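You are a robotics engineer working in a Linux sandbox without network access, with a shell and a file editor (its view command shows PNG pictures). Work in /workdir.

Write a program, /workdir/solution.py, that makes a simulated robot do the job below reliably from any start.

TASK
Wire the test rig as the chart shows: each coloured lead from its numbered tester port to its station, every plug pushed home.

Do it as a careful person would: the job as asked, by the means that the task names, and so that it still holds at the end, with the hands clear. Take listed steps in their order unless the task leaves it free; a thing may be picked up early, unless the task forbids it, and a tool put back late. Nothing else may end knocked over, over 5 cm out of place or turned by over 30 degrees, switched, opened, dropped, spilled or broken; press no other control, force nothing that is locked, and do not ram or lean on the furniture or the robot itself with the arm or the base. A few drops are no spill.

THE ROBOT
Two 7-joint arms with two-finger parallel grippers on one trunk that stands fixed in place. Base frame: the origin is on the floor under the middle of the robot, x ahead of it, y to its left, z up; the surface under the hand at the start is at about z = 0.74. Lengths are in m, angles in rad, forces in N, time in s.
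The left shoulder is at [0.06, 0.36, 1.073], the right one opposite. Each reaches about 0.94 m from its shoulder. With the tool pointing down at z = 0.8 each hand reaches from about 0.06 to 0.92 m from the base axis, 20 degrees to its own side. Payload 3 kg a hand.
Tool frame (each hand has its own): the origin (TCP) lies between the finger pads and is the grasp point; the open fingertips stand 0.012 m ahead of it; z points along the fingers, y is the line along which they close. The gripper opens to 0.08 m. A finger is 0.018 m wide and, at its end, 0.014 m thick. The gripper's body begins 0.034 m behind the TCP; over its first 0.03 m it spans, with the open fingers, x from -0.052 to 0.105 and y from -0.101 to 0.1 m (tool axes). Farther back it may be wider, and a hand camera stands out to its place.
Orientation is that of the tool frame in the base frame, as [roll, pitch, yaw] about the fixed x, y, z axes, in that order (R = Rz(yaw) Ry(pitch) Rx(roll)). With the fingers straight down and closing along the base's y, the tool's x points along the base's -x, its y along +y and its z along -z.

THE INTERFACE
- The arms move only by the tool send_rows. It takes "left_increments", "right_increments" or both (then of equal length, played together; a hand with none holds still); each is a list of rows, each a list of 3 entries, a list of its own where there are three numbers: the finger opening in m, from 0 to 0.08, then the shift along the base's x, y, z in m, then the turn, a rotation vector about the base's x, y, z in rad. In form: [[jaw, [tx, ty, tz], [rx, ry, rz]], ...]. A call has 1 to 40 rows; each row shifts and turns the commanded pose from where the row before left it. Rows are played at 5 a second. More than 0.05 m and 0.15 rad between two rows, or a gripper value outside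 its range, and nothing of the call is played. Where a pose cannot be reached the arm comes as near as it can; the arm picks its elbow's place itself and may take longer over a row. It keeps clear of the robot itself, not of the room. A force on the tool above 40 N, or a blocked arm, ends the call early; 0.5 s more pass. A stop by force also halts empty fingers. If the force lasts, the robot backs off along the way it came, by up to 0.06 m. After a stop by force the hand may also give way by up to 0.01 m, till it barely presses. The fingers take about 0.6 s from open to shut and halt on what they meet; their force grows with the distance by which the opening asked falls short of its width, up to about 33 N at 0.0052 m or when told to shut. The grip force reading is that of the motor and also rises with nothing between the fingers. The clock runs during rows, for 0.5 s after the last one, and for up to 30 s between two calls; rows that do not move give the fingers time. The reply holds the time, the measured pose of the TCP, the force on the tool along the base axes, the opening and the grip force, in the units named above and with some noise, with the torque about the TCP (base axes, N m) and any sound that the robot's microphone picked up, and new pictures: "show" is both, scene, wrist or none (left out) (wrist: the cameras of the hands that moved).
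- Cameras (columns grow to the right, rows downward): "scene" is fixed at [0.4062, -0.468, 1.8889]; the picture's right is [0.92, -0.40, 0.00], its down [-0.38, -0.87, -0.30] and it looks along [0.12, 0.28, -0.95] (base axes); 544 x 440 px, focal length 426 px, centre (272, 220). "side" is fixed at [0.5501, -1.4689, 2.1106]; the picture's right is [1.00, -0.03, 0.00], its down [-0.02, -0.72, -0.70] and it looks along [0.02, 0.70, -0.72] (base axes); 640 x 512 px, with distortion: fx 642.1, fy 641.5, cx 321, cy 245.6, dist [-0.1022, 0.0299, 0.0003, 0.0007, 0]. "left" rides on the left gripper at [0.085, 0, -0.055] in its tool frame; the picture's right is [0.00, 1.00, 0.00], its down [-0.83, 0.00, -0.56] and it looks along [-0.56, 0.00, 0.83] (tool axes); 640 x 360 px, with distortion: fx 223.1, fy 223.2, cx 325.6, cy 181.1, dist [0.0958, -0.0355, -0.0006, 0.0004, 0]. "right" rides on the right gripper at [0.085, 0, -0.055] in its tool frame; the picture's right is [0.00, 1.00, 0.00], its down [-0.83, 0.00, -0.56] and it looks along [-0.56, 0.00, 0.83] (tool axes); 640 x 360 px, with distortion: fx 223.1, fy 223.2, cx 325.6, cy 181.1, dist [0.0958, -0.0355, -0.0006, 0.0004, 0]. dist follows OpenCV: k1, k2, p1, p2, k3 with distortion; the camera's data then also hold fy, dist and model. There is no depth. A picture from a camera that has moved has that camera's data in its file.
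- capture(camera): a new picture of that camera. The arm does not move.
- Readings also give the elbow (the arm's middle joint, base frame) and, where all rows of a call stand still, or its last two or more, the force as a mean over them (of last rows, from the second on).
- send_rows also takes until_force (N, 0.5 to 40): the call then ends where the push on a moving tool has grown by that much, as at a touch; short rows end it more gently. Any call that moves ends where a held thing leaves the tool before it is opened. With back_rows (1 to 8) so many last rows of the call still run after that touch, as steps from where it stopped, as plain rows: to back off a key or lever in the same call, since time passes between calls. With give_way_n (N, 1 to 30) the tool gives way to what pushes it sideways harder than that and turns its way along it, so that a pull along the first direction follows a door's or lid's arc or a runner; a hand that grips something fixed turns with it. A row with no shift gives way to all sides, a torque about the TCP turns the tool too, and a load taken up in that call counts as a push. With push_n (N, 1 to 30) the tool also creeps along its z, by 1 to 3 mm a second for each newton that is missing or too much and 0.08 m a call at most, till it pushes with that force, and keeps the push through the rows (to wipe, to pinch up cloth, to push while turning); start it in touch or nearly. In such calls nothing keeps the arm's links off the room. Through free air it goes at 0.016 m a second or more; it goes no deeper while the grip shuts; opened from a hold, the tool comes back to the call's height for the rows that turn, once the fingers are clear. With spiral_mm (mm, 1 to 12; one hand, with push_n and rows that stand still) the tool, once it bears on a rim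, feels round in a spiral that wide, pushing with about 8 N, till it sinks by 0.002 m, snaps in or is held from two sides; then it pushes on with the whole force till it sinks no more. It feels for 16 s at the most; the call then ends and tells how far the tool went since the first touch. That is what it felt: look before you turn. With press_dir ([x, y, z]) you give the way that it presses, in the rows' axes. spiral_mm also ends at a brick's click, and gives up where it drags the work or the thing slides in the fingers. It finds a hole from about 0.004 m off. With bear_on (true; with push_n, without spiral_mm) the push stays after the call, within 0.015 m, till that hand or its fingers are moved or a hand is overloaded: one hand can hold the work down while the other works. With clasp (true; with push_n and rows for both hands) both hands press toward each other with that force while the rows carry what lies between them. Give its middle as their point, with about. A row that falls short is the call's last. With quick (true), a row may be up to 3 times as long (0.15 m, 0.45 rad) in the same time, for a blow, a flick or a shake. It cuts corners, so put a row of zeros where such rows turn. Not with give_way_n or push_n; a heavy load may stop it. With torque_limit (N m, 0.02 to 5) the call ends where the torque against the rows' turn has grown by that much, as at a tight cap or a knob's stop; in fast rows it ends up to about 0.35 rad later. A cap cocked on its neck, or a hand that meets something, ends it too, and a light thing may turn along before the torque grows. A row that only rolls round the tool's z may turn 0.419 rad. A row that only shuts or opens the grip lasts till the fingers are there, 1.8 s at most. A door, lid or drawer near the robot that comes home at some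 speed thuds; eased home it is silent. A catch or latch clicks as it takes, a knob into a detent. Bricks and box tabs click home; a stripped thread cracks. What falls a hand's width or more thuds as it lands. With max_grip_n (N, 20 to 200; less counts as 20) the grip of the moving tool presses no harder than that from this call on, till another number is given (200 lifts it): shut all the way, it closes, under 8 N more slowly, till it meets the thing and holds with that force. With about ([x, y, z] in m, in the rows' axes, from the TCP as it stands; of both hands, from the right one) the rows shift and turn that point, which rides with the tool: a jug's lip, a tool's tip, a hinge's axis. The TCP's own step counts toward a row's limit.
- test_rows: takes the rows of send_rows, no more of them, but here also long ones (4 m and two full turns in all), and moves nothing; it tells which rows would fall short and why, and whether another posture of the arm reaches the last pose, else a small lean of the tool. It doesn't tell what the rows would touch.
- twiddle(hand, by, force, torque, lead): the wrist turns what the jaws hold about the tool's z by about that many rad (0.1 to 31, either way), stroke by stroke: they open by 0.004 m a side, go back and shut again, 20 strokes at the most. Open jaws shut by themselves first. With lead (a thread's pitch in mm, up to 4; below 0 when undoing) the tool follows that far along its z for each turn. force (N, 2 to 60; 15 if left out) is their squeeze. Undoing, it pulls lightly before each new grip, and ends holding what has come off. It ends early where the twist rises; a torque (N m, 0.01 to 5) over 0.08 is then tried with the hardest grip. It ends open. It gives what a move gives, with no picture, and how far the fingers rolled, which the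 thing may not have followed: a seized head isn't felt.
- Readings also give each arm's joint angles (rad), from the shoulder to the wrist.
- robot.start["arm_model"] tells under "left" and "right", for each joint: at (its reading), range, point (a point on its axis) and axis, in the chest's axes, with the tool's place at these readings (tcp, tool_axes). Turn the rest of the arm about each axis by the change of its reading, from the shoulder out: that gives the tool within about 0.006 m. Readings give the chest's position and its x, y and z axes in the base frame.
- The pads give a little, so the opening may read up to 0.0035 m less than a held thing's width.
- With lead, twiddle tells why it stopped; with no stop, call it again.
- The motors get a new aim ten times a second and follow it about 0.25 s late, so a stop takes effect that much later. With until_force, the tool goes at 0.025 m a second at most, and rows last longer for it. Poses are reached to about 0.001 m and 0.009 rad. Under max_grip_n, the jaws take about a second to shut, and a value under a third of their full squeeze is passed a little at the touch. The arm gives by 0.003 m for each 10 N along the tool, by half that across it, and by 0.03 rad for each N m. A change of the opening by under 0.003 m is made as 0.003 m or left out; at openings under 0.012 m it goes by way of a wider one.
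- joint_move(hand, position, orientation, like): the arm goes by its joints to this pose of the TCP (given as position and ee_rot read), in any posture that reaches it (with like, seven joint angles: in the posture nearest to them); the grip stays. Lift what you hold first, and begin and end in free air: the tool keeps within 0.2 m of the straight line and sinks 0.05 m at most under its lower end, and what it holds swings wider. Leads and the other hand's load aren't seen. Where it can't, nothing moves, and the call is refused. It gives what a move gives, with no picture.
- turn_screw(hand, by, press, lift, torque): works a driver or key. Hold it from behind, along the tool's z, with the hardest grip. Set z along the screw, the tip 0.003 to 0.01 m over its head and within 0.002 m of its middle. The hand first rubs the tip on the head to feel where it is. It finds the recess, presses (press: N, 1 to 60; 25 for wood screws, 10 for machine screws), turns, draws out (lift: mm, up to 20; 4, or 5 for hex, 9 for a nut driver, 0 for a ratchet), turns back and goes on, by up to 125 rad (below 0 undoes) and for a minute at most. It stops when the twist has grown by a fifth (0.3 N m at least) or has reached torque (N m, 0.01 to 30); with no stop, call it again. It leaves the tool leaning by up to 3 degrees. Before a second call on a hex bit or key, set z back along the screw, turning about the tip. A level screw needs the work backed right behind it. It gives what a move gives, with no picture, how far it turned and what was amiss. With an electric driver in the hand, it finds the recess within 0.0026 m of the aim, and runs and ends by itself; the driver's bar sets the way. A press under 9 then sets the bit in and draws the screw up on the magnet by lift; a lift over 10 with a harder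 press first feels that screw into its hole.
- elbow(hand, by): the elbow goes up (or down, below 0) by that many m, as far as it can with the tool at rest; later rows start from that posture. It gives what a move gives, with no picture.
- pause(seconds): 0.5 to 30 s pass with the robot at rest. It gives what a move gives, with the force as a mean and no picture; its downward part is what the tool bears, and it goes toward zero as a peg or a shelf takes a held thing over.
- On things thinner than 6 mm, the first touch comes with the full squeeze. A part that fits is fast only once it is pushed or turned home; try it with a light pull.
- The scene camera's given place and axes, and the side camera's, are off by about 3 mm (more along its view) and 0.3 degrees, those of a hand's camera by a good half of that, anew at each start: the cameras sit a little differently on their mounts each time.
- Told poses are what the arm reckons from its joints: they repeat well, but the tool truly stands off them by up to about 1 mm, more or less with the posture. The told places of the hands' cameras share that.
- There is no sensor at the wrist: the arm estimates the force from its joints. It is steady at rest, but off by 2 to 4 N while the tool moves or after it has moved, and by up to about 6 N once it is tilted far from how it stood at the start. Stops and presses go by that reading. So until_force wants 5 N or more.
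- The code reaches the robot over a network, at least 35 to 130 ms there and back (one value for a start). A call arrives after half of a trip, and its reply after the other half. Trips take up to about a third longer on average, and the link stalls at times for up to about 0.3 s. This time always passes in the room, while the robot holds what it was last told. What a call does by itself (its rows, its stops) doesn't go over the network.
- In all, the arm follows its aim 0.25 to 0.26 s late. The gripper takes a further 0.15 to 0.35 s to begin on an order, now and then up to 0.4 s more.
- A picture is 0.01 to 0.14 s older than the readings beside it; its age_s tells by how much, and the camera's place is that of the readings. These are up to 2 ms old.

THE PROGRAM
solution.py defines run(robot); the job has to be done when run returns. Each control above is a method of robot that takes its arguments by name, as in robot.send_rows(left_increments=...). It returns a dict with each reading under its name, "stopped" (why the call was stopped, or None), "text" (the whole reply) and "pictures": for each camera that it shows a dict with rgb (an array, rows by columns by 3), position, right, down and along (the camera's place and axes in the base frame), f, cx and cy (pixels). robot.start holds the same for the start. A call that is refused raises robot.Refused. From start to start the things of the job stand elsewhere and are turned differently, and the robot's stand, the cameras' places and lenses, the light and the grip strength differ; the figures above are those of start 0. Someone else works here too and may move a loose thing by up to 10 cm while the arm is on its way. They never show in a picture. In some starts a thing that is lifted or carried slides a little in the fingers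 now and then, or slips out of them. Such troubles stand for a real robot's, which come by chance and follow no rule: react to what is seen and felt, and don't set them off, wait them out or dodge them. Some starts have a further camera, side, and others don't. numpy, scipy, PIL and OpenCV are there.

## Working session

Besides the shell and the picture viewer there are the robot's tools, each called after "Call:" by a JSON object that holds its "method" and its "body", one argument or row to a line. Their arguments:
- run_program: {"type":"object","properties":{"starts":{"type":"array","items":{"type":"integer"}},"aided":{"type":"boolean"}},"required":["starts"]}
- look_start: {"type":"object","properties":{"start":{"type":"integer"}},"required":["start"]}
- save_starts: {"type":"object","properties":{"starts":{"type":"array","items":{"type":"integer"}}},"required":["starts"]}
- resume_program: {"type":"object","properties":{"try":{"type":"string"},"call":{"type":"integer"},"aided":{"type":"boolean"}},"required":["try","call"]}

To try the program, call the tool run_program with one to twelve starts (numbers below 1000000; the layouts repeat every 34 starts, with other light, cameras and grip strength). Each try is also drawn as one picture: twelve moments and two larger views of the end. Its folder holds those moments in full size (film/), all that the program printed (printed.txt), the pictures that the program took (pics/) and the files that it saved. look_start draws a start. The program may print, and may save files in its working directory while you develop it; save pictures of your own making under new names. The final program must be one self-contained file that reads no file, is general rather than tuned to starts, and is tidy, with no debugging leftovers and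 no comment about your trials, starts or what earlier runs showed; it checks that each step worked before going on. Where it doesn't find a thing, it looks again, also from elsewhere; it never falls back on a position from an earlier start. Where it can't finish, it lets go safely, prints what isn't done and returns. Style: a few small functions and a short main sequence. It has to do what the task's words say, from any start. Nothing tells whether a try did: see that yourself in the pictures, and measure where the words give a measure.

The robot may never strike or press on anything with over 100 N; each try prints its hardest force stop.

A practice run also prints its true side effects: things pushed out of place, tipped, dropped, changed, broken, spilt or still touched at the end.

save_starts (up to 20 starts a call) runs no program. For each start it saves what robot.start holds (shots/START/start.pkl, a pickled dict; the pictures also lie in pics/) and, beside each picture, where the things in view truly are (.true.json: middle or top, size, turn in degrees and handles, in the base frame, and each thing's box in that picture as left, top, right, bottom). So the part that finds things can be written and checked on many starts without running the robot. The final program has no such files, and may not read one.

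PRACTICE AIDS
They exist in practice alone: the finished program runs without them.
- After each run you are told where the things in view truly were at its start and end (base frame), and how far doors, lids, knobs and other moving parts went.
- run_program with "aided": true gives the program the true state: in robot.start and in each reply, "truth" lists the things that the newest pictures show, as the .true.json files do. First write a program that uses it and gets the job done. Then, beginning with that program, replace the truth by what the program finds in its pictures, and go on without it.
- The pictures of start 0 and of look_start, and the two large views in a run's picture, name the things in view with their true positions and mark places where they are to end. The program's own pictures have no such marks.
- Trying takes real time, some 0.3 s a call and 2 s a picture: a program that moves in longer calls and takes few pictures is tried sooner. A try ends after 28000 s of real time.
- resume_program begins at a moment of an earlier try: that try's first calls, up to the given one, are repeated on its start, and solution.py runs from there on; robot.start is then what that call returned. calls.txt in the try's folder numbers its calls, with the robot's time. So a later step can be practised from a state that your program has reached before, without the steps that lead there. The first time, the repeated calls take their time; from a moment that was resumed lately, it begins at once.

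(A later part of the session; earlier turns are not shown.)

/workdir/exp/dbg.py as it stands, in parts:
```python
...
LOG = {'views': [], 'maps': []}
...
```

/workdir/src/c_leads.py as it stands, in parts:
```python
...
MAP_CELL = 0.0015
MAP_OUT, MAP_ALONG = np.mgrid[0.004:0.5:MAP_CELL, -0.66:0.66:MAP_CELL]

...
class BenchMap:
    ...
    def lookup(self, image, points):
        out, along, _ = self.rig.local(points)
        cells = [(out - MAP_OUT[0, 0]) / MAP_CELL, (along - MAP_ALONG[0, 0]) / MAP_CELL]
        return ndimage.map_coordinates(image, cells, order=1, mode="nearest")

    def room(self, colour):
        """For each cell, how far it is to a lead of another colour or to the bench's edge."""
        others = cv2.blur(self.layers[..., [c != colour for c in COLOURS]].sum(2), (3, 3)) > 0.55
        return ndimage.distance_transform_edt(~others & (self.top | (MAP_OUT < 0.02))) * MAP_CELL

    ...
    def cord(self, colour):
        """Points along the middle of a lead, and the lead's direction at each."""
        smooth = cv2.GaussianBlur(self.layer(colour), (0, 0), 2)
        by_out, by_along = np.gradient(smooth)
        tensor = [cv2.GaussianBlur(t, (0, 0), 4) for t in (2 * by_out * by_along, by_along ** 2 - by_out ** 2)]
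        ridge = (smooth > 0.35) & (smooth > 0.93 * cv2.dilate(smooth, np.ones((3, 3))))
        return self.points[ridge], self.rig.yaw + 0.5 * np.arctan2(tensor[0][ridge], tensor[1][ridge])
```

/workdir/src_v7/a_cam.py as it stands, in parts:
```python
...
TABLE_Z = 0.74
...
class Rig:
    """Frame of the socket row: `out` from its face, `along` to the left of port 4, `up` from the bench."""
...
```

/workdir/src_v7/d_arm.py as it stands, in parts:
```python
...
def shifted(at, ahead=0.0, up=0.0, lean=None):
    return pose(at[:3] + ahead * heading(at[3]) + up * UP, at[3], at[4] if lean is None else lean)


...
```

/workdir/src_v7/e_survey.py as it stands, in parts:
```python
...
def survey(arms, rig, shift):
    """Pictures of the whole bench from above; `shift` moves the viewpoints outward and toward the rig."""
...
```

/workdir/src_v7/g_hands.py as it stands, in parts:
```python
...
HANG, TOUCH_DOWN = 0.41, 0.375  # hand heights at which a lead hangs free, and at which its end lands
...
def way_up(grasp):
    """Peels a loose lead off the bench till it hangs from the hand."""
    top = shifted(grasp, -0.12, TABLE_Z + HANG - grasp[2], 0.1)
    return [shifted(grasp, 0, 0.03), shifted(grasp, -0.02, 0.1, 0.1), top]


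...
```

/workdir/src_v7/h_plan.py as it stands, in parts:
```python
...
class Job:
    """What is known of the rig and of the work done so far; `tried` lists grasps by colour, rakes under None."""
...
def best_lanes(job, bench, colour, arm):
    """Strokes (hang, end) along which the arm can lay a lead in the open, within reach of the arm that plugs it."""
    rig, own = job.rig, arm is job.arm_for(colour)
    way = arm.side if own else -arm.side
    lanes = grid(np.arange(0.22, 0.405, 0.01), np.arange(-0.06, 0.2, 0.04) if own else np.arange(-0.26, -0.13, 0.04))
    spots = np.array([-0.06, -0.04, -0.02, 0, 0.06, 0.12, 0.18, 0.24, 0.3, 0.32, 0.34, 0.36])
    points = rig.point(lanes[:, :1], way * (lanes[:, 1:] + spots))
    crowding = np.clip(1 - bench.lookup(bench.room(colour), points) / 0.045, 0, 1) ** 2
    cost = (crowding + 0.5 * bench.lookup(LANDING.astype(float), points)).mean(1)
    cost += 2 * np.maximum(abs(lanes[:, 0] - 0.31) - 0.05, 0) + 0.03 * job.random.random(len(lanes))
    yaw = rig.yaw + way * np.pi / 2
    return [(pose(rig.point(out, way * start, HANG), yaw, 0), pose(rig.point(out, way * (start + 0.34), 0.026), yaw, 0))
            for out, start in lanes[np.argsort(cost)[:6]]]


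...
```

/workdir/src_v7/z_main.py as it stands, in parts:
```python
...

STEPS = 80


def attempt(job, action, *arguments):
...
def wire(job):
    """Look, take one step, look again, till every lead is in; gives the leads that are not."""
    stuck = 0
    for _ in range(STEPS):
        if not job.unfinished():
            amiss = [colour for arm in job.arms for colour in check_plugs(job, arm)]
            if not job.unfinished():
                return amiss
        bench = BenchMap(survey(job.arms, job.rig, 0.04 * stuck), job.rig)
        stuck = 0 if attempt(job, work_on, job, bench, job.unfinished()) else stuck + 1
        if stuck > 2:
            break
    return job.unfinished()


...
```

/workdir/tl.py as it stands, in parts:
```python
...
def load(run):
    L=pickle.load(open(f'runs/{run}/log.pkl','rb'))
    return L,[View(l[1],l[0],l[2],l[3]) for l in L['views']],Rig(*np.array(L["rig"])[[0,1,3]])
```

View /workdir/v/a1.png

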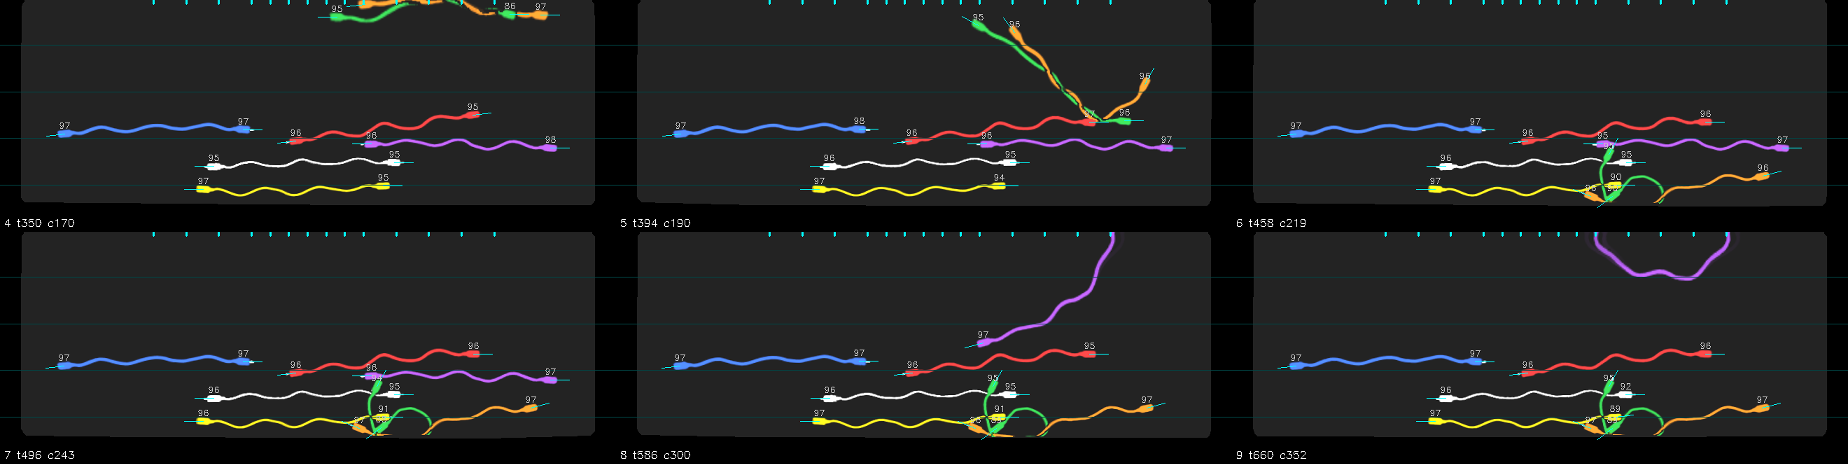

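View /workdir/v/a2.png

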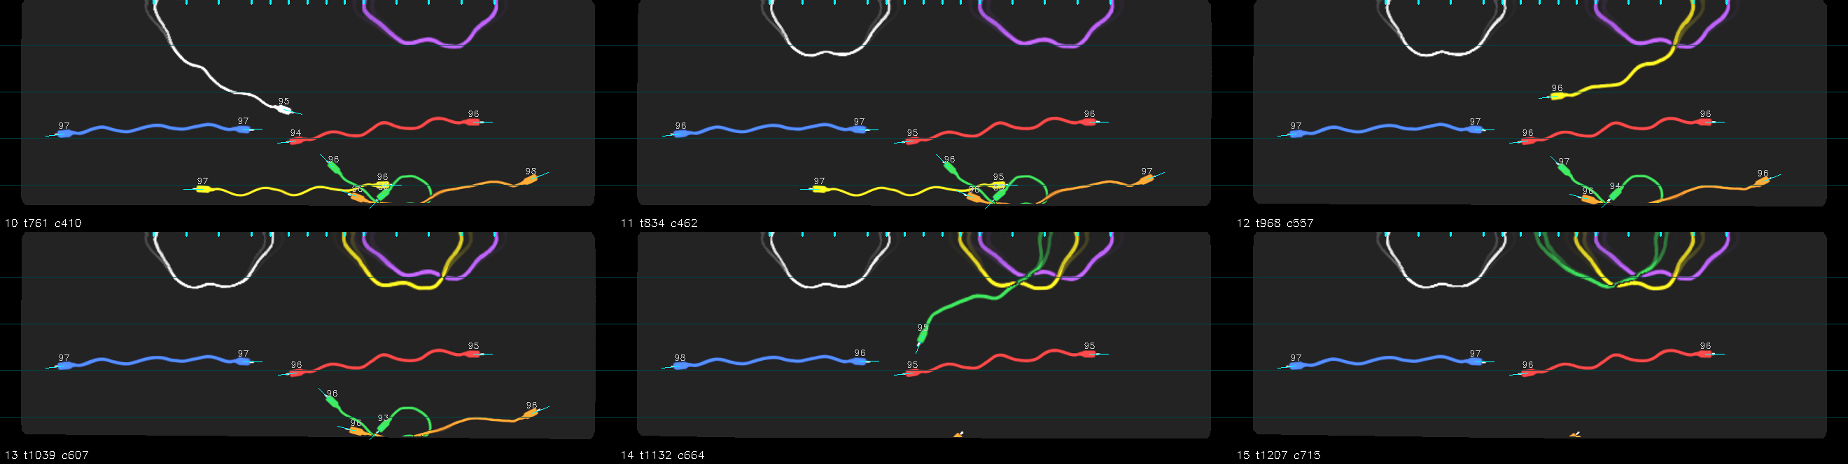

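```bash
cd /workdir; python maps.py 3 0.7 'runs/044_start228/map2[0-2].png'; cp v/a.png v/a1.png; tail -40 runs/044_start228/out.txt | cut -c1-200; cat exp/dbg.py; cat src/e_survey.py | sed -n 1,107p; cat t23.py
```

```text
 SIGHT score 0.97 pitch -0.7 z 0.2 truth None
   move left t 1553.5 [ 0.492 -0.15   0.802 -1.87   0.511] err [ 0.5 -0.2 -0.5  2.6 -2.6] F [ 0.6 -1.1  0.2] w 0.0258 q [ 1.   0.7 -0.2  1.8  1.1  0.6 -1.9] 
   move left t 1554.5 [ 0.492 -0.15   0.775 -1.87   0.511] err [-0.3 -0.3  0.2  4.1  6.4] F [-0.5  0.1  0.2] w 0.0258 q [ 1.   0.8 -0.2  1.8  1.2  0.6 -2. ] 
   move left t 1557.1 [ 0.492 -0.15   0.757 -1.87   0.511] err [-0.7  0.1 -0.2 -6.4 -4.6] F [-1.2  0.4  0.4] w 0.0258 q [ 1.   0.8 -0.2  1.8  1.2  0.6 -2. ] 
 hold [-5.7  0.  14.5] level 29.7 w 0.0128 grip 26.0
   move left t 1564.2 [ 0.712 -0.07   0.826 -0.001  0.519] err [-0.4 -0.1 -0.1  0.9 -0. ] F [-1.1  1.4 -0.8] w 0.0128 q [ 1.3  1.2 -0.9  1.4  0.9  0.5  0.3] 
 socket 0
   move left t 1565.9 [ 0.722 -0.07   0.791 -0.001  0.519] err [ 0.2 -0.1 -0.4  1.9  1. ] F [-1.7  0.4  0. ] w 0.0128 q [ 1.2  1.3 -0.8  1.4  0.9  0.5  0.3] 
   move left t 1567.4 [ 0.734 -0.07   0.791 -0.001  0.519] err [ 0.3  0.5  0.9 -0.3  1. ] F [-1.9  0.5 -1.5] w 0.0128 q [ 1.2  1.3 -0.8  1.3  0.9  0.5  0.3] 
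   move left t 1568.1 [ 0.734 -0.07   0.791 -0.001  0.519] err [-0.3 -0.4 -0.2  0.8 -4. ] F [-1.4  0.3 -0.8] w 0.0128 q [ 1.2  1.3 -0.8  1.3  0.9  0.5  0.3] 
 PUSH home -11.7:0 -10.5:1 -8.4:2 -7.6:4 -6.9:6 -6.1:8 -4.7:10 -4.3:12 -4.0:14 -0.3:9* 0.6:10 0.6:14 | yz [-0.5 -0.2] [-0.3 -0.6] Fyz [-4.8  0.1] w 0.0128
 PUSH home 0.5:6 0.6:11 0.6:15 | yz [-0.2 -0.6] [-0.3 -0.5] Fyz [-4.6  1. ] w 0.0128
   move left t 1590.4 [ 0.727 -0.071  0.81   0.001  0.515] err [-0.1  0.3 -0.6  1.1  5. ] F [-1.   1.  -1.5] w 0.022 q [ 1.3  1.3 -0.9  1.4  0.9  0.5  0.3] 
 INSERT True
   move left t 1591.9 [ 0.676 -0.071  0.98   0.002  0.1  ] err [ 0.1 -0.2  0.5 -8.1  3. ] F [-0.3 -1.1 -0.8] w 0.022 q [ 1.2  0.9 -1.   1.3  0.7  1.2  0.3] 
   move left t 1595.9 [0.34  0.53  1.073 0.    0.   ] err [ 0.1  0.6  0.1  1.6 -2. ] F [-1.1  0.4 -2.4] w 0.08 q [ 1.9  0.8 -2.6  2.7  0.5  1.2 -0.9] 
   JOINT left 1601.3 [0.34  0.53  1.073] [-0.5 -0.7 -0.   2.7 -0.   1.1 -0.5] 
   move left t 1604.6 [ 0.482 -0.07   1.13  -0.001 -0.1  ] err [-0.4 -1.   0.9  4.4  0. ] F [-0.9  1.4 -0.7] w 0.08 q [-0.1  0.3  1.   1.7 -0.2  1.4  0.9] 
   move left t 1607.2 [ 0.482  0.19   1.13  -0.001 -0.1  ] err [ 0.4  0.  -0.2 -2.3  2. ] F [-0.4  0.1  0.4] w 0.08 q [-0.4 -0.3  0.7  2.2  0.2  1.3  0.2] 
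   move left t 1610.4 [0.34  0.53  1.073 0.    0.   ] err [-0.8  0.   0.2 -4.6 -2. ] F [-1.6 -1.6 -0.4] w 0.08 q [-0.6 -0.7  0.1  2.7  0.   1.1 -0.6] 
   move right t 1612.3 [ 0.482 -0.31   1.13  -0.001 -0.1  ] err [0.6 0.6 1.1 4.8 1. ] F [ 3.3  2.3 -1.5] w 0.0798 q [ 0.  -0.4  0.1  2.3  0.   1.3  0.1] 
   move right t 1614.8 [ 0.481 -0.57   1.13  -0.001 -0.1  ] err [ 0.1 -1.  -0.5  4.3  1. ] F [ 1.1  0.4 -1.2] w 0.0798 q [-0.2 -0.2 -0.3  2.1 -0.1  1.3 -0.4] 
   move right t 1617.1 [ 0.34  -0.53   1.073  0.     0.   ] err [ 0.5  0.1 -0.2  1.6 -0. ] F [ 0.8  0.8 -1.5] w 0.0798 q [-0.3 -0.7 -0.3  2.7 -0.2  1.2 -0.4] 
MAP 20 t1616 c956 | 
   move left t 1622.2 [ 0.522 -0.03   1.13  -0.001 -0.1  ] err [ 1.3 -0.  -0.6 -2.8  0. ] F [-0.9  1.5 -0.3] w 0.08 q [-0.2  0.3  1.   1.6 -0.2  1.4  0.8] 
   move left t 1624.7 [ 0.522  0.23   1.13  -0.001 -0.1  ] err [-0.8  0.6  0.5 -4.3 -0. ] F [-1.7 -0.1 -0.8] w 0.08 q [-0.6 -0.3  0.8  2.1  0.2  1.3  0.1] 
   move left t 1627.9 [0.34  0.53  1.073 0.    0.   ] err [-0.5  0.  -0.3  3.6 -0. ] F [-0.9  0.2 -0.4] w 0.08 q [-0.7 -0.7  0.2  2.7  0.1  1.1 -0.6] 
   move right t 1630.4 [ 0.522 -0.35   1.13  -0.001 -0.1  ] err [-0.2 -1.2  0.4 -6.1  1. ] F [2.5 1.2 0. ] w 0.0798 q [-0.  -0.2  0.   2.2  0.   1.3  0. ] 
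   move right t 1633.7 [ 0.521 -0.61   1.13  -0.001 -0.1  ] err [-0.3 -0.5  0.   0.2 -3. ] F [ 0.3  1.3 -0.6] w 0.0798 q [-0.2 -0.1 -0.2  2.  -0.1  1.3 -0.5] 
   move right t 1636.2 [ 0.34  -0.53   1.073  0.     0.   ] err [-0.1  0.5 -0.4  4.6  2. ] F [1.4 0.3 0.6] w 0.0798 q [-0.3 -0.7 -0.2  2.7 -0.2  1.1 -0.4] 
MAP 21 t1634 c968 | 
   move left t 1640.9 [ 0.562  0.01   1.13  -0.001 -0.1  ] err [ 1.2  0.3  0.2  2.6 -3. ] F [-2.3  2.4 -0.7] w 0.08 q [-0.3  0.4  1.1  1.6 -0.3  1.4  0.8] 
   move left t 1643.6 [ 0.562  0.27   1.13  -0.001 -0.1  ] err [-0.6  0.7  0.1  0.2 -1. ] F [-1.9  0.8 -0.6] w 0.08 q [-0.8 -0.2  0.9  2.   0.2  1.3  0.1] 
   move left t 1646.5 [0.34  0.53  1.073 0.    0.   ] err [-0.2 -0.8 -0.1 -1.6  5. ] F [-1.1 -1.3  0. ] w 0.08 q [-0.9 -0.7  0.3  2.7  0.2  1.2 -0.7] 
   move right t 1649.1 [ 0.562 -0.39   1.13  -0.001 -0.1  ] err [ 0.5 -1.6  0.2 -1.9  1. ] F [-0.2  1.  -1.4] w 0.0798 q [-0.1 -0.1  0.   2.  -0.   1.3 -0.1] 
   move right t 1652.3 [ 0.561 -0.65   1.13  -0.001 -0.1  ] err [-0.2 -0.6  0.4  2.  -5. ] F [ 1.4  1.7 -3.1] w 0.0798 q [-0.3  0.1 -0.2  1.7 -0.   1.4 -0.5] 
   move right t 1655.7 [ 0.34  -0.53   1.073  0.     0.   ] err [ 1.1  0.1  0.6 -1.6 -2. ] F [ 0.   0.3 -2.4] w 0.0798 q [-0.3 -0.7 -0.2  2.7 -0.1  1.1 -0.4] 
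MAP 22 t1653 c980 | 
Not done: the leads orange
real 1104.7209687232971


import sys, pickle, time
LOG = {'views': [], 'maps': []}
PAL=np.array([[255,40,40],[255,140,20],[240,220,0],[30,200,60],[50,110,255],[170,70,240],[255,255,255]],float)
def drawmap(M,plugs=()):
    im=(M.layers@PAL+M.top[...,None]*35).clip(0,255).astype(np.uint8)
    im=np.ascontiguousarray(im[:,::-1]); W=im.shape[1]
    def px(o,u): return (int(round(W-1-(u-MAP_ALONG[0,0])/MAP_CELL)),int(round((o-MAP_OUT[0,0])/MAP_CELL)))
    for u in SOCKETS: cv2.line(im,px(.004,u),px(.012,u),(0,255,255),2)
    for o in (.1,.2,.3,.4): cv2.line(im,px(o,-.72),px(o,.68),(0,70,70),1)
    for p in plugs:
        o,u,_=M.rig.local(p.centre); o2,u2,_=M.rig.local(p.centre+heading(p.yaw)*.04)
        cv2.line(im,px(o,u),px(o2,u2),(0,255,255),1); cv2.putText(im,'%d'%(p.score*100),px(o-.012,u+.012),0,.4,(200,200,200))
    return im
def savemap(M,name,plugs=None):
    if plugs is None: plugs=[p for c in COLOURS for p in M.plugs[c]]
    im=drawmap(M,plugs); cv2.putText(im,name,(5,im.shape[0]-8),0,.5,(255,255,255))
    cv2.imwrite('map%02d.png'%len(LOG['maps']),im[...,::-1]); LOG['maps'].append(name)
_look=Arm.look
def look(self):
    v=_look(self); LOG['views'].append((self.name,self.reply['pictures'][self.name],v.tool,self.mount.copy(),self.reply['time_s'],self.reply.get('truth'))); return v
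Arm.look=look
_move=Arm.move
def move(self,*poses,**kw):
    ok=_move(self,*poses,**kw)
    print('   move',self.name,'t',self.reply['time_s'],np.round(poses[-1],3),'err',np.round((self.pose-poses[-1])*1e3,1),'F',self.reading('wrist_force'),'w',self.reading('gripper_width'),'q',np.round(self.reading('joint angles'),1),'' if ok else 'SHORT')
    return ok
Arm.move=move
def _t(): return LOG['views'][-1][4] if LOG['views'] else 0
def _calls(robot):
    for n in ('send_rows','joint_move','test_rows','elbow','capture'):
        def w(f,n):
            def g(**k):
                r=f(**k); LOG['n']=LOG.get('n',0)+1
                if n=='test_rows':
                    if 'short' in r['text']: print('   test',list(k)[0][:5],r['text'][:110])
                elif n=='joint_move': print('   JOINT',k['hand'],r['time_s'],np.round(k['position'],3),np.round(r[k['hand']+'_joint angles'],1),r['stopped'] or '')
                elif 'spiral_mm' in k: print('   SPIRAL',r['text'][:300].replace('\n',' | '))
                elif r.get('stopped') or r.get('heard') not in (None,'snap'): print('   !!',r['time_s'],(r['stopped'] or '')[:110],r.get('heard'))
                return r
            return g
        setattr(robot,n,w(getattr(robot,n),n))
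_B=BenchMap.__init__
def B(self,views,rig):
    _B(self,views,rig); LOG['rig']=(*rig.origin,rig.yaw); name='%d t%.0f c%d'%(len(LOG['maps']),_t(),LOG.get('n',0)); print('MAP',name,'|',' '.join('%s(%.2f,%.2f)'%(c[0],*rig.local(p.centre)[:2]) for c in COLOURS for p in self.plugs[c])); savemap(self,name); LOG.setdefault('mapviews',[]).append(len(LOG['views']))
BenchMap.__init__=B
def _truth(arm,colour,centre):
    T=[t for t in arm.reply.get('truth',[]) if t['name']==colour+' plug']
    if not T: return None
    t=min(T,key=lambda t:np.linalg.norm(t['centre']-centre)); return np.round((centre-t['centre'])*1e3,1),t.get('tilt')
_pick=pick_plug
def pick_plug(arm,rig,plug):
    print('PICK',arm.name,plug.colour,np.round(rig.local(plug.centre),3),round(plug.yaw,2)); LOG.setdefault('fits',[]).append((len(LOG['views']),plug.colour,plug.centre,plug.yaw)); LOG['col']=plug.colour
    h=_pick(arm,rig,plug); print(' hold',np.round(h[0]*1e3,1),'level',round(np.degrees(h[1]),1),'w',arm.reading('gripper_width'),'grip',arm.reading('gripper_force')); return h
_sp=sight_plug
def sight_plug(arm,rig,plug):
    p=_sp(arm,rig,plug); print(' SIGHT score %.2f pitch %.1f z %.1f'%(p.score,np.degrees(p.pitch),p.centre[2]*1e3-747),'truth',_truth(arm,p.colour,p.centre)); return p
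_refit=refit
def refit(views,rig,plug,pitch):
    p=_refit(views,rig,plug,pitch); print(' fit',round(float(p.score),2),np.round((p.centre-plug.centre)*1e3,1),round(p.yaw-plug.yaw,2),'pitch %.1f'%np.degrees(p.pitch)); return p
_pinch=pinch_lead
def pinch_lead(arm,rig,colour,grasp,gap):
    print('PINCH',arm.name,colour,np.round(rig.local(grasp[:3]),3),round(grasp[3],2),gap); _pinch(arm,rig,colour,grasp,gap); print(' w',arm.reading('gripper_width'))
_rake=rake
def rake(arm,stroke): print('RAKE',arm.name,'sweep' if len(stroke)>3 else 'rake',[np.round(Rig(*np.array(LOG['rig'])[[0,1,3]]).local(s[:3])[:2],3) for s in stroke[:2]]); _rake(arm,stroke)
_insert=insert
STAND=True
def insert(arm,rig,seated):
    index=int(np.argmin(abs(SOCKETS-rig.local(seated[:3])[1])))
    if STAND: arm.look(); LOG.setdefault('stand',[]).append((len(LOG['views'])-1,LOG['col'],index))
    print(' socket',index); ok=_insert(arm,rig,seated); print(' INSERT',ok); return ok
_push=push
def push(arm,rig,seated,idle):
    tr=[]; rest=arm.rest
    def r(*a,**kw):
        rest(*a,**kw)
        if a[0]>1: tr.append(((arm.pose-seated)[:3]*1e3,idle-arm.force(),arm.reply.get('heard')))
    arm.rest=r
    try: ok=_push(arm,rig,seated,idle)
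    finally: del arm.rest
    print(' PUSH',ok,' '.join('%.1f:%.0f%s'%(p[0],f[0],'*' if h else '') for p,f,h in tr),'| yz',np.round(tr[0][0][1:],1),np.round(tr[-1][0][1:],1),'Fyz',np.round(tr[-1][1][1:],1),'w',arm.reading('gripper_width')); return ok
_ps=inspect_socket
def inspect_socket(arm,rig,index):
    g=_ps(arm,rig,index); s='home' if g<0.003 else 'proud'; print('STATE',index,s,round(g*1e3,1)); LOG.setdefault('states',[]).append((len(LOG['views'])-1,index,s)); return g
_rc=read_chart
def read_chart(arms,rig):
    LOG['rig']=(*rig.origin,rig.yaw); LOG['chart']=len(LOG['views']); w=_rc(arms,rig); print('CHART',{c:(int(a),int(b)) for c,(a,b) in w.items()},len(LOG['views'])-LOG['chart']); return w
_ll=lower_lead
def lower_lead(arm,hang,end):
    rig=Rig(*np.array(LOG['rig'])[[0,1,3]]); print('LOWER',np.round(rig.local(hang[:3])[:2],3),np.round(rig.local(end[:3])[:2],3)); _ll(arm,hang,end)
_pp=pull_plug
def pull_plug(arm,rig,index): print('PULL',arm.name,index); _pp(arm,rig,index)
_run=run
def run(robot):
    out=sys.stdout; sys.stdout=open('out.txt','w',buffering=1); t=time.time()
    np.set_printoptions(suppress=True,linewidth=200)
    try: _calls(robot); _run(robot)
    except Exception:
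        import traceback; traceback.print_exc(file=sys.stdout); print(traceback.format_exc()[-300:],file=out)
    finally:
        pickle.dump(LOG,open('log.pkl','wb')); print('real',time.time()-t); sys.stdout.flush(); sys.stdout=out; print(open('out.txt').read().split('\n')[-3][:100])


# ---- Looking at the rig, the chart and the bench

def tour(arm, poses):
    """One picture from each pose, then back out of the other arm's way."""
    views = []
    for at in poses:
        arm.move(at)
        views.append(arm.look())
    arm.park()
    return views


def find_rig(arms):
    """Finds the socket row, and with its rings calibrates both hand cameras."""
    far = []
    for arm in arms:
        arm.park()
    for reach in (0.5, 0.58, 0.42):
        far += [view for arm in arms for view in tour(arm, [pose([reach, 0.2 * arm.side - 0.07, 0.96], 0, 0.4)])]
        rig = rough_rig(far)
        stands = ((0.17, 0.26, 0.15, 0.4), (0.17, 0.06, 0.15, 0.4), (0.32, 0.2, 0.12, 0.2))
        near = {arm: tour(arm, [pose(rig.point(out, along * arm.side, up), rig.yaw, lean)
                                for out, along, up, lean in stands]) for arm in arms}
        rings = [(view, index, find_ring(view, rig, index, 0.012))
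                 for views in near.values() for view in views for index in range(len(SOCKETS))]
        rings = [ring for ring in rings if ring[2] is not None]
        if len({index for _, index, _ in rings}) >= 12:
            rig, mounts = fit_rig(rig, rings, [tip for views in near.values() for tip in find_fingertips(views)])
            for arm in arms:
                arm.mount = mounts[arm.name]
            return rig
    raise Trouble("the test rig was not found")


def chart_point(rig, row, along):
    """A point on the chart that leans behind the tester; its rows count from port 1."""
    return rig.point(-0.2608 + 0.01153 * row, along, 0.3556 - 0.03175 * row)


def chart_colours(view, rig):
    """The colour of each chart row's line, taken against the paper beside it."""
    rows, along = np.mgrid[:len(PORTS), -0.06:-0.025:0.002]
    line, paper = (np.median(view.sample(view.rgb, chart_point(rig, rows + shift, along)), 1) for shift in (0, 0.35))
    hue, saturation, _ = cv2.cvtColor((line / paper).astype(np.float32)[None], cv2.COLOR_RGB2HSV)[0].T
    return [COLOURS[np.argmin(miss)] if s > 0.25 else "white" for miss, s in zip(hue_misses(hue), saturation)]


def chart_word(view, rig, row):
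    """The station's name in a chart row, cut to its ink and scaled to the width it has on a label."""
    rows, along = np.mgrid[-0.42:0.42:0.02, -0.0715:-0.196:-0.02 * 0.0338]
    patch = view.sample(view.grey, chart_point(rig, row + rows, along))
    first, last = np.flatnonzero(patch.min(0) < (patch.min() + patch.max()) / 2)[[0, -1]]
    scale = 0.0535 / CELL / (last - first + 1)
    word = cv2.resize(patch[:, first:last + 1], None, fx=scale, fy=scale)
    margin = max(len(word) - 44, 0) // 2
    return word[margin:len(word) - margin]


def station_label(views, rig, along):
    """The label over a station's socket, cut from the nearest picture."""
    up, across = np.mgrid[0.011:-0.011:-CELL, 0.029:-0.029:-CELL]
    points = rig.point(0, along + across, 0.066 + up)
    view = min(views, key=lambda v: np.linalg.norm(v.position - points.mean((0, 1))))
    return view.sample(view.grey, points)


def read_chart(arms, rig):
    """For each lead colour, its (station, port) among the sockets, as the chart and the station labels give them."""
    for arm, shift in ((arms[1], 0.0), (arms[0], 0.02), (arms[1], -0.03)):
        chart, = tour(arm, [pose(rig.point(0.03, -0.04 + shift, 0.44), rig.yaw, 0.6)])
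        close = [view for a, along in zip(arms, (0.26, -0.295))
                 for view in tour(a, [pose(rig.point(0.11, along + shift, 0.15), rig.yaw, 0.4)])]
        labels = [station_label(close, rig, along) for along in STATIONS]
        words = [chart_word(chart, rig, row) for row in range(len(PORTS))]
        likeness = np.array([[cv2.matchTemplate(label, word, cv2.TM_CCOEFF_NORMED).max() for label in labels]
                             for word in words])
        ports, stations = optimize.linear_sum_assignment(-likeness)
        colours = chart_colours(chart, rig)
        if sorted(colours) == sorted(COLOURS) and likeness[ports, stations].min() > 0.6:
            return {colour: (len(PORTS) + station, port) for colour, port, station in zip(colours, ports, stations)}
    raise Trouble("the chart could not be read")


def survey(arms, rig, shift):
    """Pictures of the whole bench from above; `shift` moves the viewpoints outward and toward the rig."""
    views = []
    for arm in arms:
        stands = rig.point(0.29 - shift, (np.array([0.12, 0.38]) + shift) * arm.side, 0.39)
        views += tour(arm, [pose(stand, rig.yaw, -0.1) for stand in stands])
    return views


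def plug_gap(view, rig, index):
    """How far from the rig's face the colour of a plug's ridge ends."""
    out, aside = np.mgrid[0.018:-0.004:-0.0002, -0.002:0.0021:0.001]
    ridge = view.sample(view.rgb, rig.point(out, SOCKETS[index] + aside, SOCKET_Z + BODY_R)).mean(1)
    body = ridge[:20].mean(0)
    return out[np.argmax(np.linalg.norm(ridge - body, axis=1) > 0.3 * np.linalg.norm(body)), 0]


def inspect_socket(arm, rig, index):
    """How far a socket's plug seems to stick out, seen from close by; infinite if the socket is empty."""
    view, = tour(arm, [pose(rig.point(0.065, SOCKETS[index], 0.165), rig.yaw, -0.05)])
    gap = plug_gap(view, rig, index)
    return np.inf if gap > 0.009 and find_ring(view, rig, index, 0.003) is not None else gap
from cl import *
import sys
run=sys.argv[1]; V=cload(run); rig=crig(V); S=surveys(V,rig); print(len(S),rig.origin)
src=open('exp/dbg.py').read(); exec(src[src.index('PAL='):src.index('def savemap')])
os.makedirs('v/m',exist_ok=True)
import pickle
for k,s in enumerate(S):
    M=BenchMap(s,rig); im=drawmap(M,[p for c in COLOURS for p in M.plugs[c]]); cv2.putText(im,'%d c%d'%(k,s[-1].n),(5,im.shape[0]-8),0,.7,(255,255,255))
    cv2.imwrite('v/m/%02d.png'%k,im[...,::-1])
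```

View /workdir/v/a1.png

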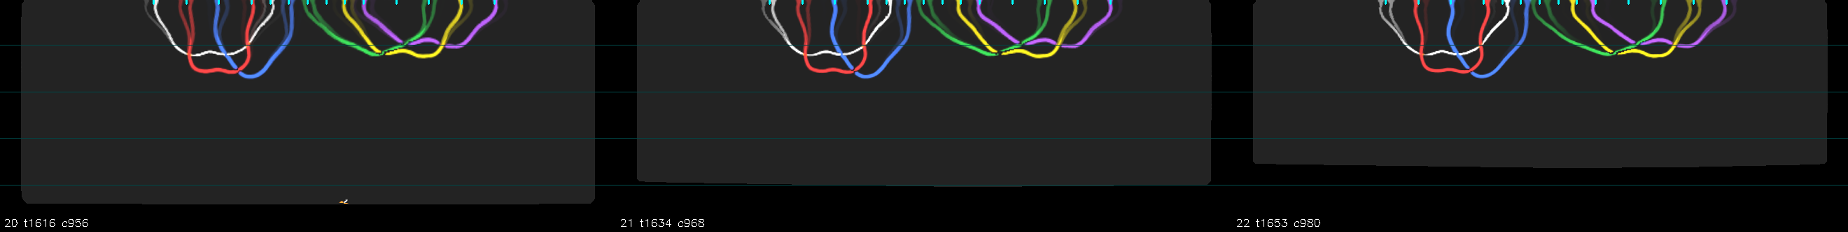

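```bash
cd /workdir; ls runs/044_start228/film; cat src/a_cam.py | sed -n 1,115p; cat cl.py; python - <<'E'
import json
print(json.load(open('shots/300/pics/000_scene.true.json')) if __import__('os').path.exists('shots/300/pics/000_scene.true.json') else __import__('os').listdir('shots/300/pics'))
E
```

```text
00_0s.png
01_38s.png
02_90s.png
03_144s.png
04_260s.png
05_377s.png
06_589s.png
07_819s.png
08_1019s.png
09_1193s.png
10_1478s.png
11_1656s.png
"""Wires the test rig as its chart shows.

The hand cameras find the socket row and read the chart and the station labels. Then the robot looks at
the bench, takes one step and looks again: it lays crowded leads in the open and plugs each lead into its
station and its port, pushing till the plug snaps. Last it looks at every plug from close by.
"""
from itertools import product

import cv2
import numpy as np
from scipy import ndimage, optimize
from scipy.spatial.transform import Rotation

# ---- Geometry and cameras

TABLE_Z = 0.74
UP = np.array([0.0, 0.0, 1.0])
PORTS = 0.12 - 0.04 * np.arange(7)  # places along the rig's face, left of the middle port
STATIONS = np.array([0.33, 0.26, 0.19, -0.19, -0.26, -0.33, -0.40])
SOCKETS = np.concatenate([PORTS, STATIONS])
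SOCKET_Z = 0.04
FINGER_ROW = 238  # the fingers show below this row of a hand camera's picture
FINGERTIP = np.array([0.0088, 0.0518, 0.0084])  # the light end of an open finger, in the tool frame
CELL = 0.0004  # resolution of flat patches cut from a picture


def unit(v):
    return v / np.linalg.norm(v, axis=-1, keepdims=True)


def heading(yaw):
    return np.stack([np.cos(yaw), np.sin(yaw), np.zeros_like(yaw)], -1)


def wrap(angle):
    return (angle + np.pi) % (2 * np.pi) - np.pi


def turn(vector):
    return Rotation.from_rotvec(vector).as_matrix()


def rotvec(matrix):
    return Rotation.from_matrix(matrix).as_rotvec()


def grid(*axes):
    return np.stack(np.meshgrid(*axes, indexing="ij"), -1).reshape(-1, len(axes))


class View:
    """One picture with its camera model; `mount` corrects the camera's told place and axes."""

    def __init__(self, picture, hand=None, tool=None, mount=np.zeros(6)):
        self.rgb = np.asarray(picture["rgb"])
        self.hand, self.tool = hand, tool
        self.told = (np.array(picture["position"], float),
                     np.array([picture["right"], picture["down"], picture["along"]], float))
        self.focal = np.array([picture["f"], picture.get("fy", picture["f"])], float)
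        self.centre = np.array([picture["cx"], picture["cy"]], float)
        self.dist = np.array(picture.get("dist", np.zeros(5)), float)
        self.grey = self.rgb.astype(np.float32).mean(2)
        self.remount(mount)

    def remount(self, mount):
        position, axes = self.told
        self.position = position + mount[:3] @ axes
        self.axes = turn(mount[3:]) @ axes

    def project(self, points):
        local = (np.asarray(points, float) - self.position) @ self.axes.T
        depth = np.maximum(local[..., 2], 1e-4)
        x, y = local[..., 0] / depth, local[..., 1] / depth
        k1, k2, p1, p2, k3 = self.dist
        r2 = np.minimum(x * x + y * y, 2.6)
        gain = 1 + r2 * (k1 + r2 * (k2 + r2 * k3))
        u = x * gain + 2 * p1 * x * y + p2 * (r2 + 2 * x * x)
        v = y * gain + p1 * (r2 + 2 * y * y) + 2 * p2 * x * y
        return np.stack([u, v], -1) * self.focal + self.centre

    def sees(self, points, margin=2, last_row=FINGER_ROW):
        """Which points lie in the part of the picture that the fingers leave free."""
        u, v = np.moveaxis(self.project(points), -1, 0)
        height, width = self.grey.shape
        bottom = last_row if self.hand else height
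        return (u >= margin) & (u < width - margin) & (v >= margin) & (v < bottom - margin)

    def sample(self, image, points):
        pixels = np.clip(self.project(points), -9, 9999).astype(np.float32)
        flat = pixels.reshape(-1, 2)
        pad = -len(flat) % 1024
        grid = np.concatenate([flat, np.zeros((pad, 2), np.float32)]).reshape(-1, 1024, 2)
        values = cv2.remap(image, grid, None, cv2.INTER_LINEAR, borderMode=cv2.BORDER_REPLICATE)
        return values.reshape((-1,) + image.shape[2:])[:len(flat)].reshape(pixels.shape[:-1] + image.shape[2:])


class Rig:
    """Frame of the socket row: `out` from its face, `along` to the left of port 4, `up` from the bench."""

    def __init__(self, x, y, yaw):
        self.origin = np.array([x, y, TABLE_Z])
        self.yaw = yaw
        self.inward = heading(yaw)
        self.left = np.cross(UP, self.inward)

    def point(self, out, along, up=0.0):
        out, along, up = (np.asarray(c, float)[..., None] for c in (out, along, up))
        return self.origin - out * self.inward + along * self.left + up * UP

    def local(self, points):
        offset = np.asarray(points) - self.origin
        return -offset @ self.inward, offset @ self.left, offset[..., 2]

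    def socket(self, index):
        return self.point(0, SOCKETS[index], SOCKET_Z)
# load a clean run's pictures as views
from tl import *
import json,os,re
def cload(run):
    out=[]
    for f in sorted(glob.glob(f'runs/{run}/pics/*.png'),key=lambda f:int(os.path.basename(f).split('_')[0])):
        n,h=os.path.basename(f)[:-4].split('_')
        if h not in('left','right') or int(n)==0: continue
        d=json.load(open(f[:-4]+'.json')); d['rgb']=cv2.imread(f)[...,::-1].copy()
        v=View(d,h); v.n=int(n); out.append(v)
    return out
def crig(V):
    rig=rough_rig(V[:2])
    rings=[(v,i,find_ring(v,rig,i,0.012)) for v in V[2:8] for i in range(14)]
    rings=[r for r in rings if r[2] is not None]
    rig,m=fit_rig(rig,rings,[])
    for v in V: v.remount(m[v.hand])
    return rig
def surveys(V,rig):
    S=[];i=0
    hi=[abs(rig.local(v.position)[2]-0.453)<0.02 for v in V]
    while i<len(V)-3:
        if all(hi[i:i+4]) and [v.hand for v in V[i:i+4]]==['left','left','right','right']: S.append(V[i:i+4]); i+=4
        else: i+=1
    return S
{'time_s': 0.0, 'things': [{'name': 'red lead', 'centre': [0.457, -0.339, 0.743], 'corners': [[0.477, -0.169, 0.747], [0.477, -0.169, 0.747], [0.436, -0.509, 0.747], [0.436, -0.509, 0.747]], 'top_z': 0.747, 'box': [251, 250, 297, 380]}, {'name': 'red plug', 'centre': [0.479, -0.149, 0.747], 'size': [0.014, 0.014, 0.046], 'yaw': -1.0, 'tilt': 90, 'foot_top_z': [0.74, 0.754], 'box': [245, 234, 253, 250]}, {'name': 'red plug', 'centre': [0.434, -0.53, 0.747], 'size': [0.014, 0.014, 0.046], 'yaw': 167.0, 'tilt': 90, 'foot_top_z': [0.74, 0.754], 'box': [296, 379, 305, 398]}, {'name': 'white lead', 'centre': [0.522, -0.336, 0.743], 'corners': [[0.561, -0.169, 0.747], [0.561, -0.169, 0.747], [0.48, -0.502, 0.747], [0.48, -0.502, 0.747]],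 'top_z': 0.747, 'box': [280, 236, 290, 261]}, {'name': 'white plug', 'centre': [0.566, -0.149, 0.747], 'size': [0.014, 0.014, 0.046], 'yaw': -10.0, 'tilt': 90, 'foot_top_z': [0.74, 0.754], 'box': [276, 219, 283, 236]}, {'name': 'white plug', 'centre': [0.476, -0.522, 0.747], 'size': [0.014, 0.014, 0.046], 'yaw': 158.0, 'tilt': 90, 'foot_top_z': [0.74, 0.754], 'box': [310, 374, 318, 387]}, {'name': 'blue lead', 'centre': [0.566, 0.146, 0.743], 'corners': [[0.566, -0.026, 0.747], [0.565, 0.317, 0.747], [0.565, 0.317, 0.747], [0.566, -0.026, 0.747]], 'top_z': 0.747, 'box': [206, 87, 258, 187]}, {'name': 'blue plug', 'centre': [0.565, 0.337, 0.747], 'size': [0.014, 0.014, 0.046], 'yaw': 7.0, 'tilt': 90, 'foot_top_z': [0.74, 0.754], 'box': [200, 75, 208, 88]}, {'name': 'blue plug', 'centre': [0.566, -0.046, 0.747], 'size': [0.014, 0.014, 0.046], 'yaw': 168.0, 'tilt': 90, 'foot_top_z': [0.74, 0.754], 'box': [257, 187, 266, 202]}, {'name': 'green lead', 'centre': [0.68, -0.287, 0.743], 'corners': [[0.69, -0.457, 0.747], [0.668, -0.116, 0.747], [0.668, -0.116, 0.747], [0.69, -0.457, 0.747]], 'top_z': 0.747, 'box': [307, 201, 378, 313]}, {'name': 'green plug', 'centre': [0.666, -0.095, 0.747], 'size': [0.014, 0.014, 0.046], 'yaw': 8.0, 'tilt': 90, 'foot_top_z': [0.74, 0.754], 'box': [299, 187, 309, 201]}, {'name': 'green plug', 'centre': [0.692, -0.478, 0.747], 'size': [0.014, 0.014, 0.046], 'yaw': 175.0, 'tilt': 90, 'foot_top_z': [0.74, 0.754], 'box': [377, 312, 388, 329]}, {'name': 'orange lead', 'centre': [0.616, -0.368, 0.743], 'corners': [[0.62, -0.539, 0.747], [0.612, -0.198, 0.747], [0.612, -0.198, 0.747], [0.62, -0.539, 0.747]], 'top_z': 0.747, 'box': [302, 237, 369, 357]}, {'name': 'orange plug', 'centre': [0.611, -0.177, 0.747], 'size': [0.014, 0.014, 0.046], 'yaw': 5.0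, 'tilt': 90, 'foot_top_z': [0.74, 0.754], 'box': [294, 222, 304, 237]}, {'name': 'orange plug', 'centre': [0.62, -0.56, 0.747], 'size': [0.014, 0.014, 0.046], 'yaw': 174.0, 'tilt': 90, 'foot_top_z': [0.74, 0.754], 'box': [369, 356, 379, 374]}, {'name': 'yellow lead', 'centre': [0.468, 0.108, 0.743], 'corners': [[0.521, 0.27, 0.747], [0.521, 0.27, 0.747], [0.413, -0.054, 0.747], [0.413, -0.054, 0.747]], 'top_z': 0.747, 'box': [198, 106, 214, 220]}]}
```

View /workdir/runs/044_start228/film.png

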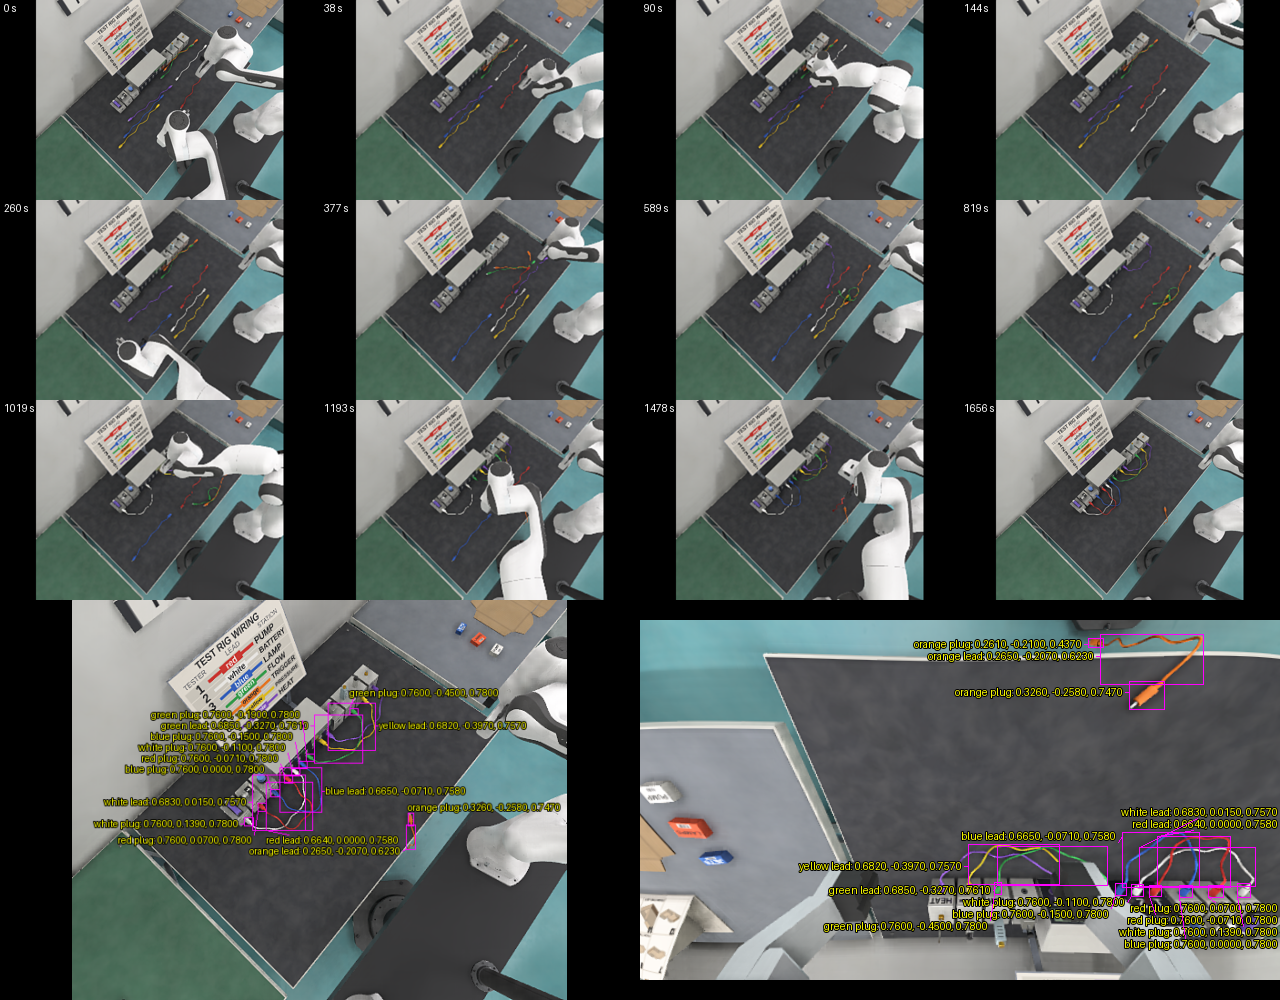

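```bash
cd /workdir; cp -r src src_v8; ls exp; cat build.sh; python - <<'E'
import re
def sub(f,a,b):
    s=open(f).read(); assert s.count(a)==1,(f,a,s.count(a)); open(f,'w').write(s.replace(a,b))
sub('src/c_leads.py','np.mgrid[0.004:0.5:MAP_CELL','np.mgrid[0.004:0.53:MAP_CELL')
sub('src/e_survey.py','''`shift` moves the viewpoints outward and toward the rig."""''','''`shift` moves the viewpoints toward the rig, and sideways too."""''')
sub('src/e_survey.py','(np.array([0.12, 0.38]) + shift) * arm.side','(np.array([0.12, 0.38]) + abs(shift)) * arm.side')
sub('src/z_main.py','STEPS = 80\n','STEPS = 80\nVIEW_SHIFTS = (0, -0.08, 0.04, 0.08)  # where to look from after so many looks that gave no step\n')
sub('src/z_main.py','survey(job.arms, job.rig, 0.04 * stuck)','survey(job.arms, job.rig, VIEW_SHIFTS[stuck])')
sub('src/z_main.py','if stuck > 2:','if stuck == len(VIEW_SHIFTS):')
sub('src/g_hands.py','''    """Peels a loose lead off the bench till it hangs from the hand."""
    top = shifted(grasp, -0.12, TABLE_Z + HANG - grasp[2], 0.1)
''','''    """Peels a loose lead off the bench till it hangs from the hand, well inside the bench's front edge."""
    top = shifted(grasp, -0.12, TABLE_Z + HANG - grasp[2], 0.1)
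    top[0] = max(top[0], 0.38)
''')
sub('src/h_plan.py','''    crowding = np.clip(1 - bench.lookup(bench.room(colour), points) / 0.045, 0, 1) ** 2
''','''    room = bench.room(colour)
    crowding = np.clip(1 - bench.lookup(room, points) / 0.045, 0, 1) ** 2
    tangled = min((bench.lookup(room, bench.cord(colour)[0]) < 0.008).sum() / 100, 1)
''')
sub('src/h_plan.py','''    yaw = rig.yaw + way * np.pi / 2
''','''    cost += 10 * tangled * np.maximum(lanes[:, 0] - 0.32, 0)  # a lead that comes along must not land at the edge
    yaw = rig.yaw + way * np.pi / 2
''')
E
grep -n "resum\|seated" exp/*.py | head -20; sed -n 1,12p runs/044_start228/calls.txt; grep CHART runs/044_start228/out.txt; wc -l runs/044_start228/calls.txt
```

```text
dbg.py
e2.py
near1.py
near2.py
near2d.py
near3.py
near4.py
near5.py
near6.py
near7.py
proud.py
rake.py
swing.py
tol.py
#!/bin/bash
cd /workdir; cat src/*.py "$@" > solution.py; python -c "import ast;ast.parse(open('solution.py').read())"; wc -l solution.py
exp/dbg.py:69:def insert(arm,rig,seated):
exp/dbg.py:70:    index=int(np.argmin(abs(SOCKETS-rig.local(seated[:3])[1])))
exp/dbg.py:72:    print(' socket',index); ok=_insert(arm,rig,seated); print(' INSERT',ok); return ok
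exp/dbg.py:74:def push(arm,rig,seated,idle):
exp/dbg.py:78:        if a[0]>1: tr.append(((arm.pose-seated)[:3]*1e3,idle-arm.force(),arm.reply.get('heard')))
exp/dbg.py:80:    try: ok=_push(arm,rig,seated,idle)
exp/proud.py:9:            base = seated_pose(rig, index); grasp_in_socket(arm, base); arm.heard = ''; arm.move(shifted(base, -by), step=0.002); arm.rest(2)
exp/tol.py:5:def insert(arm, rig, seated):
exp/tol.py:7:        assert _ins(arm, rig, seated)
exp/tol.py:8:        index = int(np.argmin(abs(SOCKETS - rig.local(seated[:3])[1])))
exp/tol.py:10:        base = seated_pose(rig, index); tip = rig.socket(index)
1 0.1 s test_rows
2 2.8 s send_rows
3 2.9 s test_rows
4 4.7 s send_rows
5 7.3 s send_rows
6 8.1 s send_rows
7 8.2 s test_rows
8 10.8 s send_rows
9 13.2 s send_rows
10 14.0 s send_rows
11 14.1 s test_rows
12 16.2 s send_rows
CHART {'red': (8, 0), 'white': (7, 1), 'blue': (9, 2), 'green': (11, 3), 'orange': (10, 4), 'yellow': (12, 5), 'purple': (13, 6)} 3
980 runs/044_start228/calls.txt
```

```bash
cd /workdir; cat > mkres.py <<'E'
import pickle,sys
run,seated=sys.argv[1],sys.argv[2]
L=pickle.load(open(f'runs/{run}/log.pkl','rb'))
m={v[0]:v[3].tolist() for v in L['views']}
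w=[l for l in open(f'runs/{run}/out.txt') if l.startswith('CHART')][0]; w=w[6:w.index('}')+1]
r=[float(x) for x in L['rig']]
open('exp/res.py','w').write(f'''

def find_rig(arms):
    for a in arms: a.mount=np.array({m}[a.name])
    LOG['rig']={tuple(r)}
    return Rig({r[0]},{r[1]},{r[3]})
def read_chart(arms,rig): return {w}
_J=Job.__init__
def J(self,*a): _J(self,*a); self.seated=set({seated})
Job.__init__=J
''')
E
python mkres.py 044_start228 "range(14))-set([10,4]"; cat exp/res.py | cut -c1-200; ./build.sh exp/dbg.py exp/res.py
```

```text
def find_rig(arms):
    for a in arms: a.mount=np.array({'left': [-0.001786185209981658, 0.0015621651747717781, 0.0027536199105238817, -0.0001736133593081295, -0.0015953177600342876, -0.0015712901543035642], 'right': [0.
    LOG['rig']=(0.7719139169203517, -0.19046689815016668, 0.74, -0.0011290807990420586)
    return Rig(0.7719139169203517,-0.19046689815016668,-0.0011290807990420586)
def read_chart(arms,rig): return {'red': (8, 0), 'white': (7, 1), 'blue': (9, 2), 'green': (11, 3), 'orange': (10, 4), 'yellow': (12, 5), 'purple': (13, 6)}
_J=Job.__init__
def J(self,*a): _J(self,*a); self.seated=set(range(14))-set([10,4])
Job.__init__=J
1316 solution.py
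```

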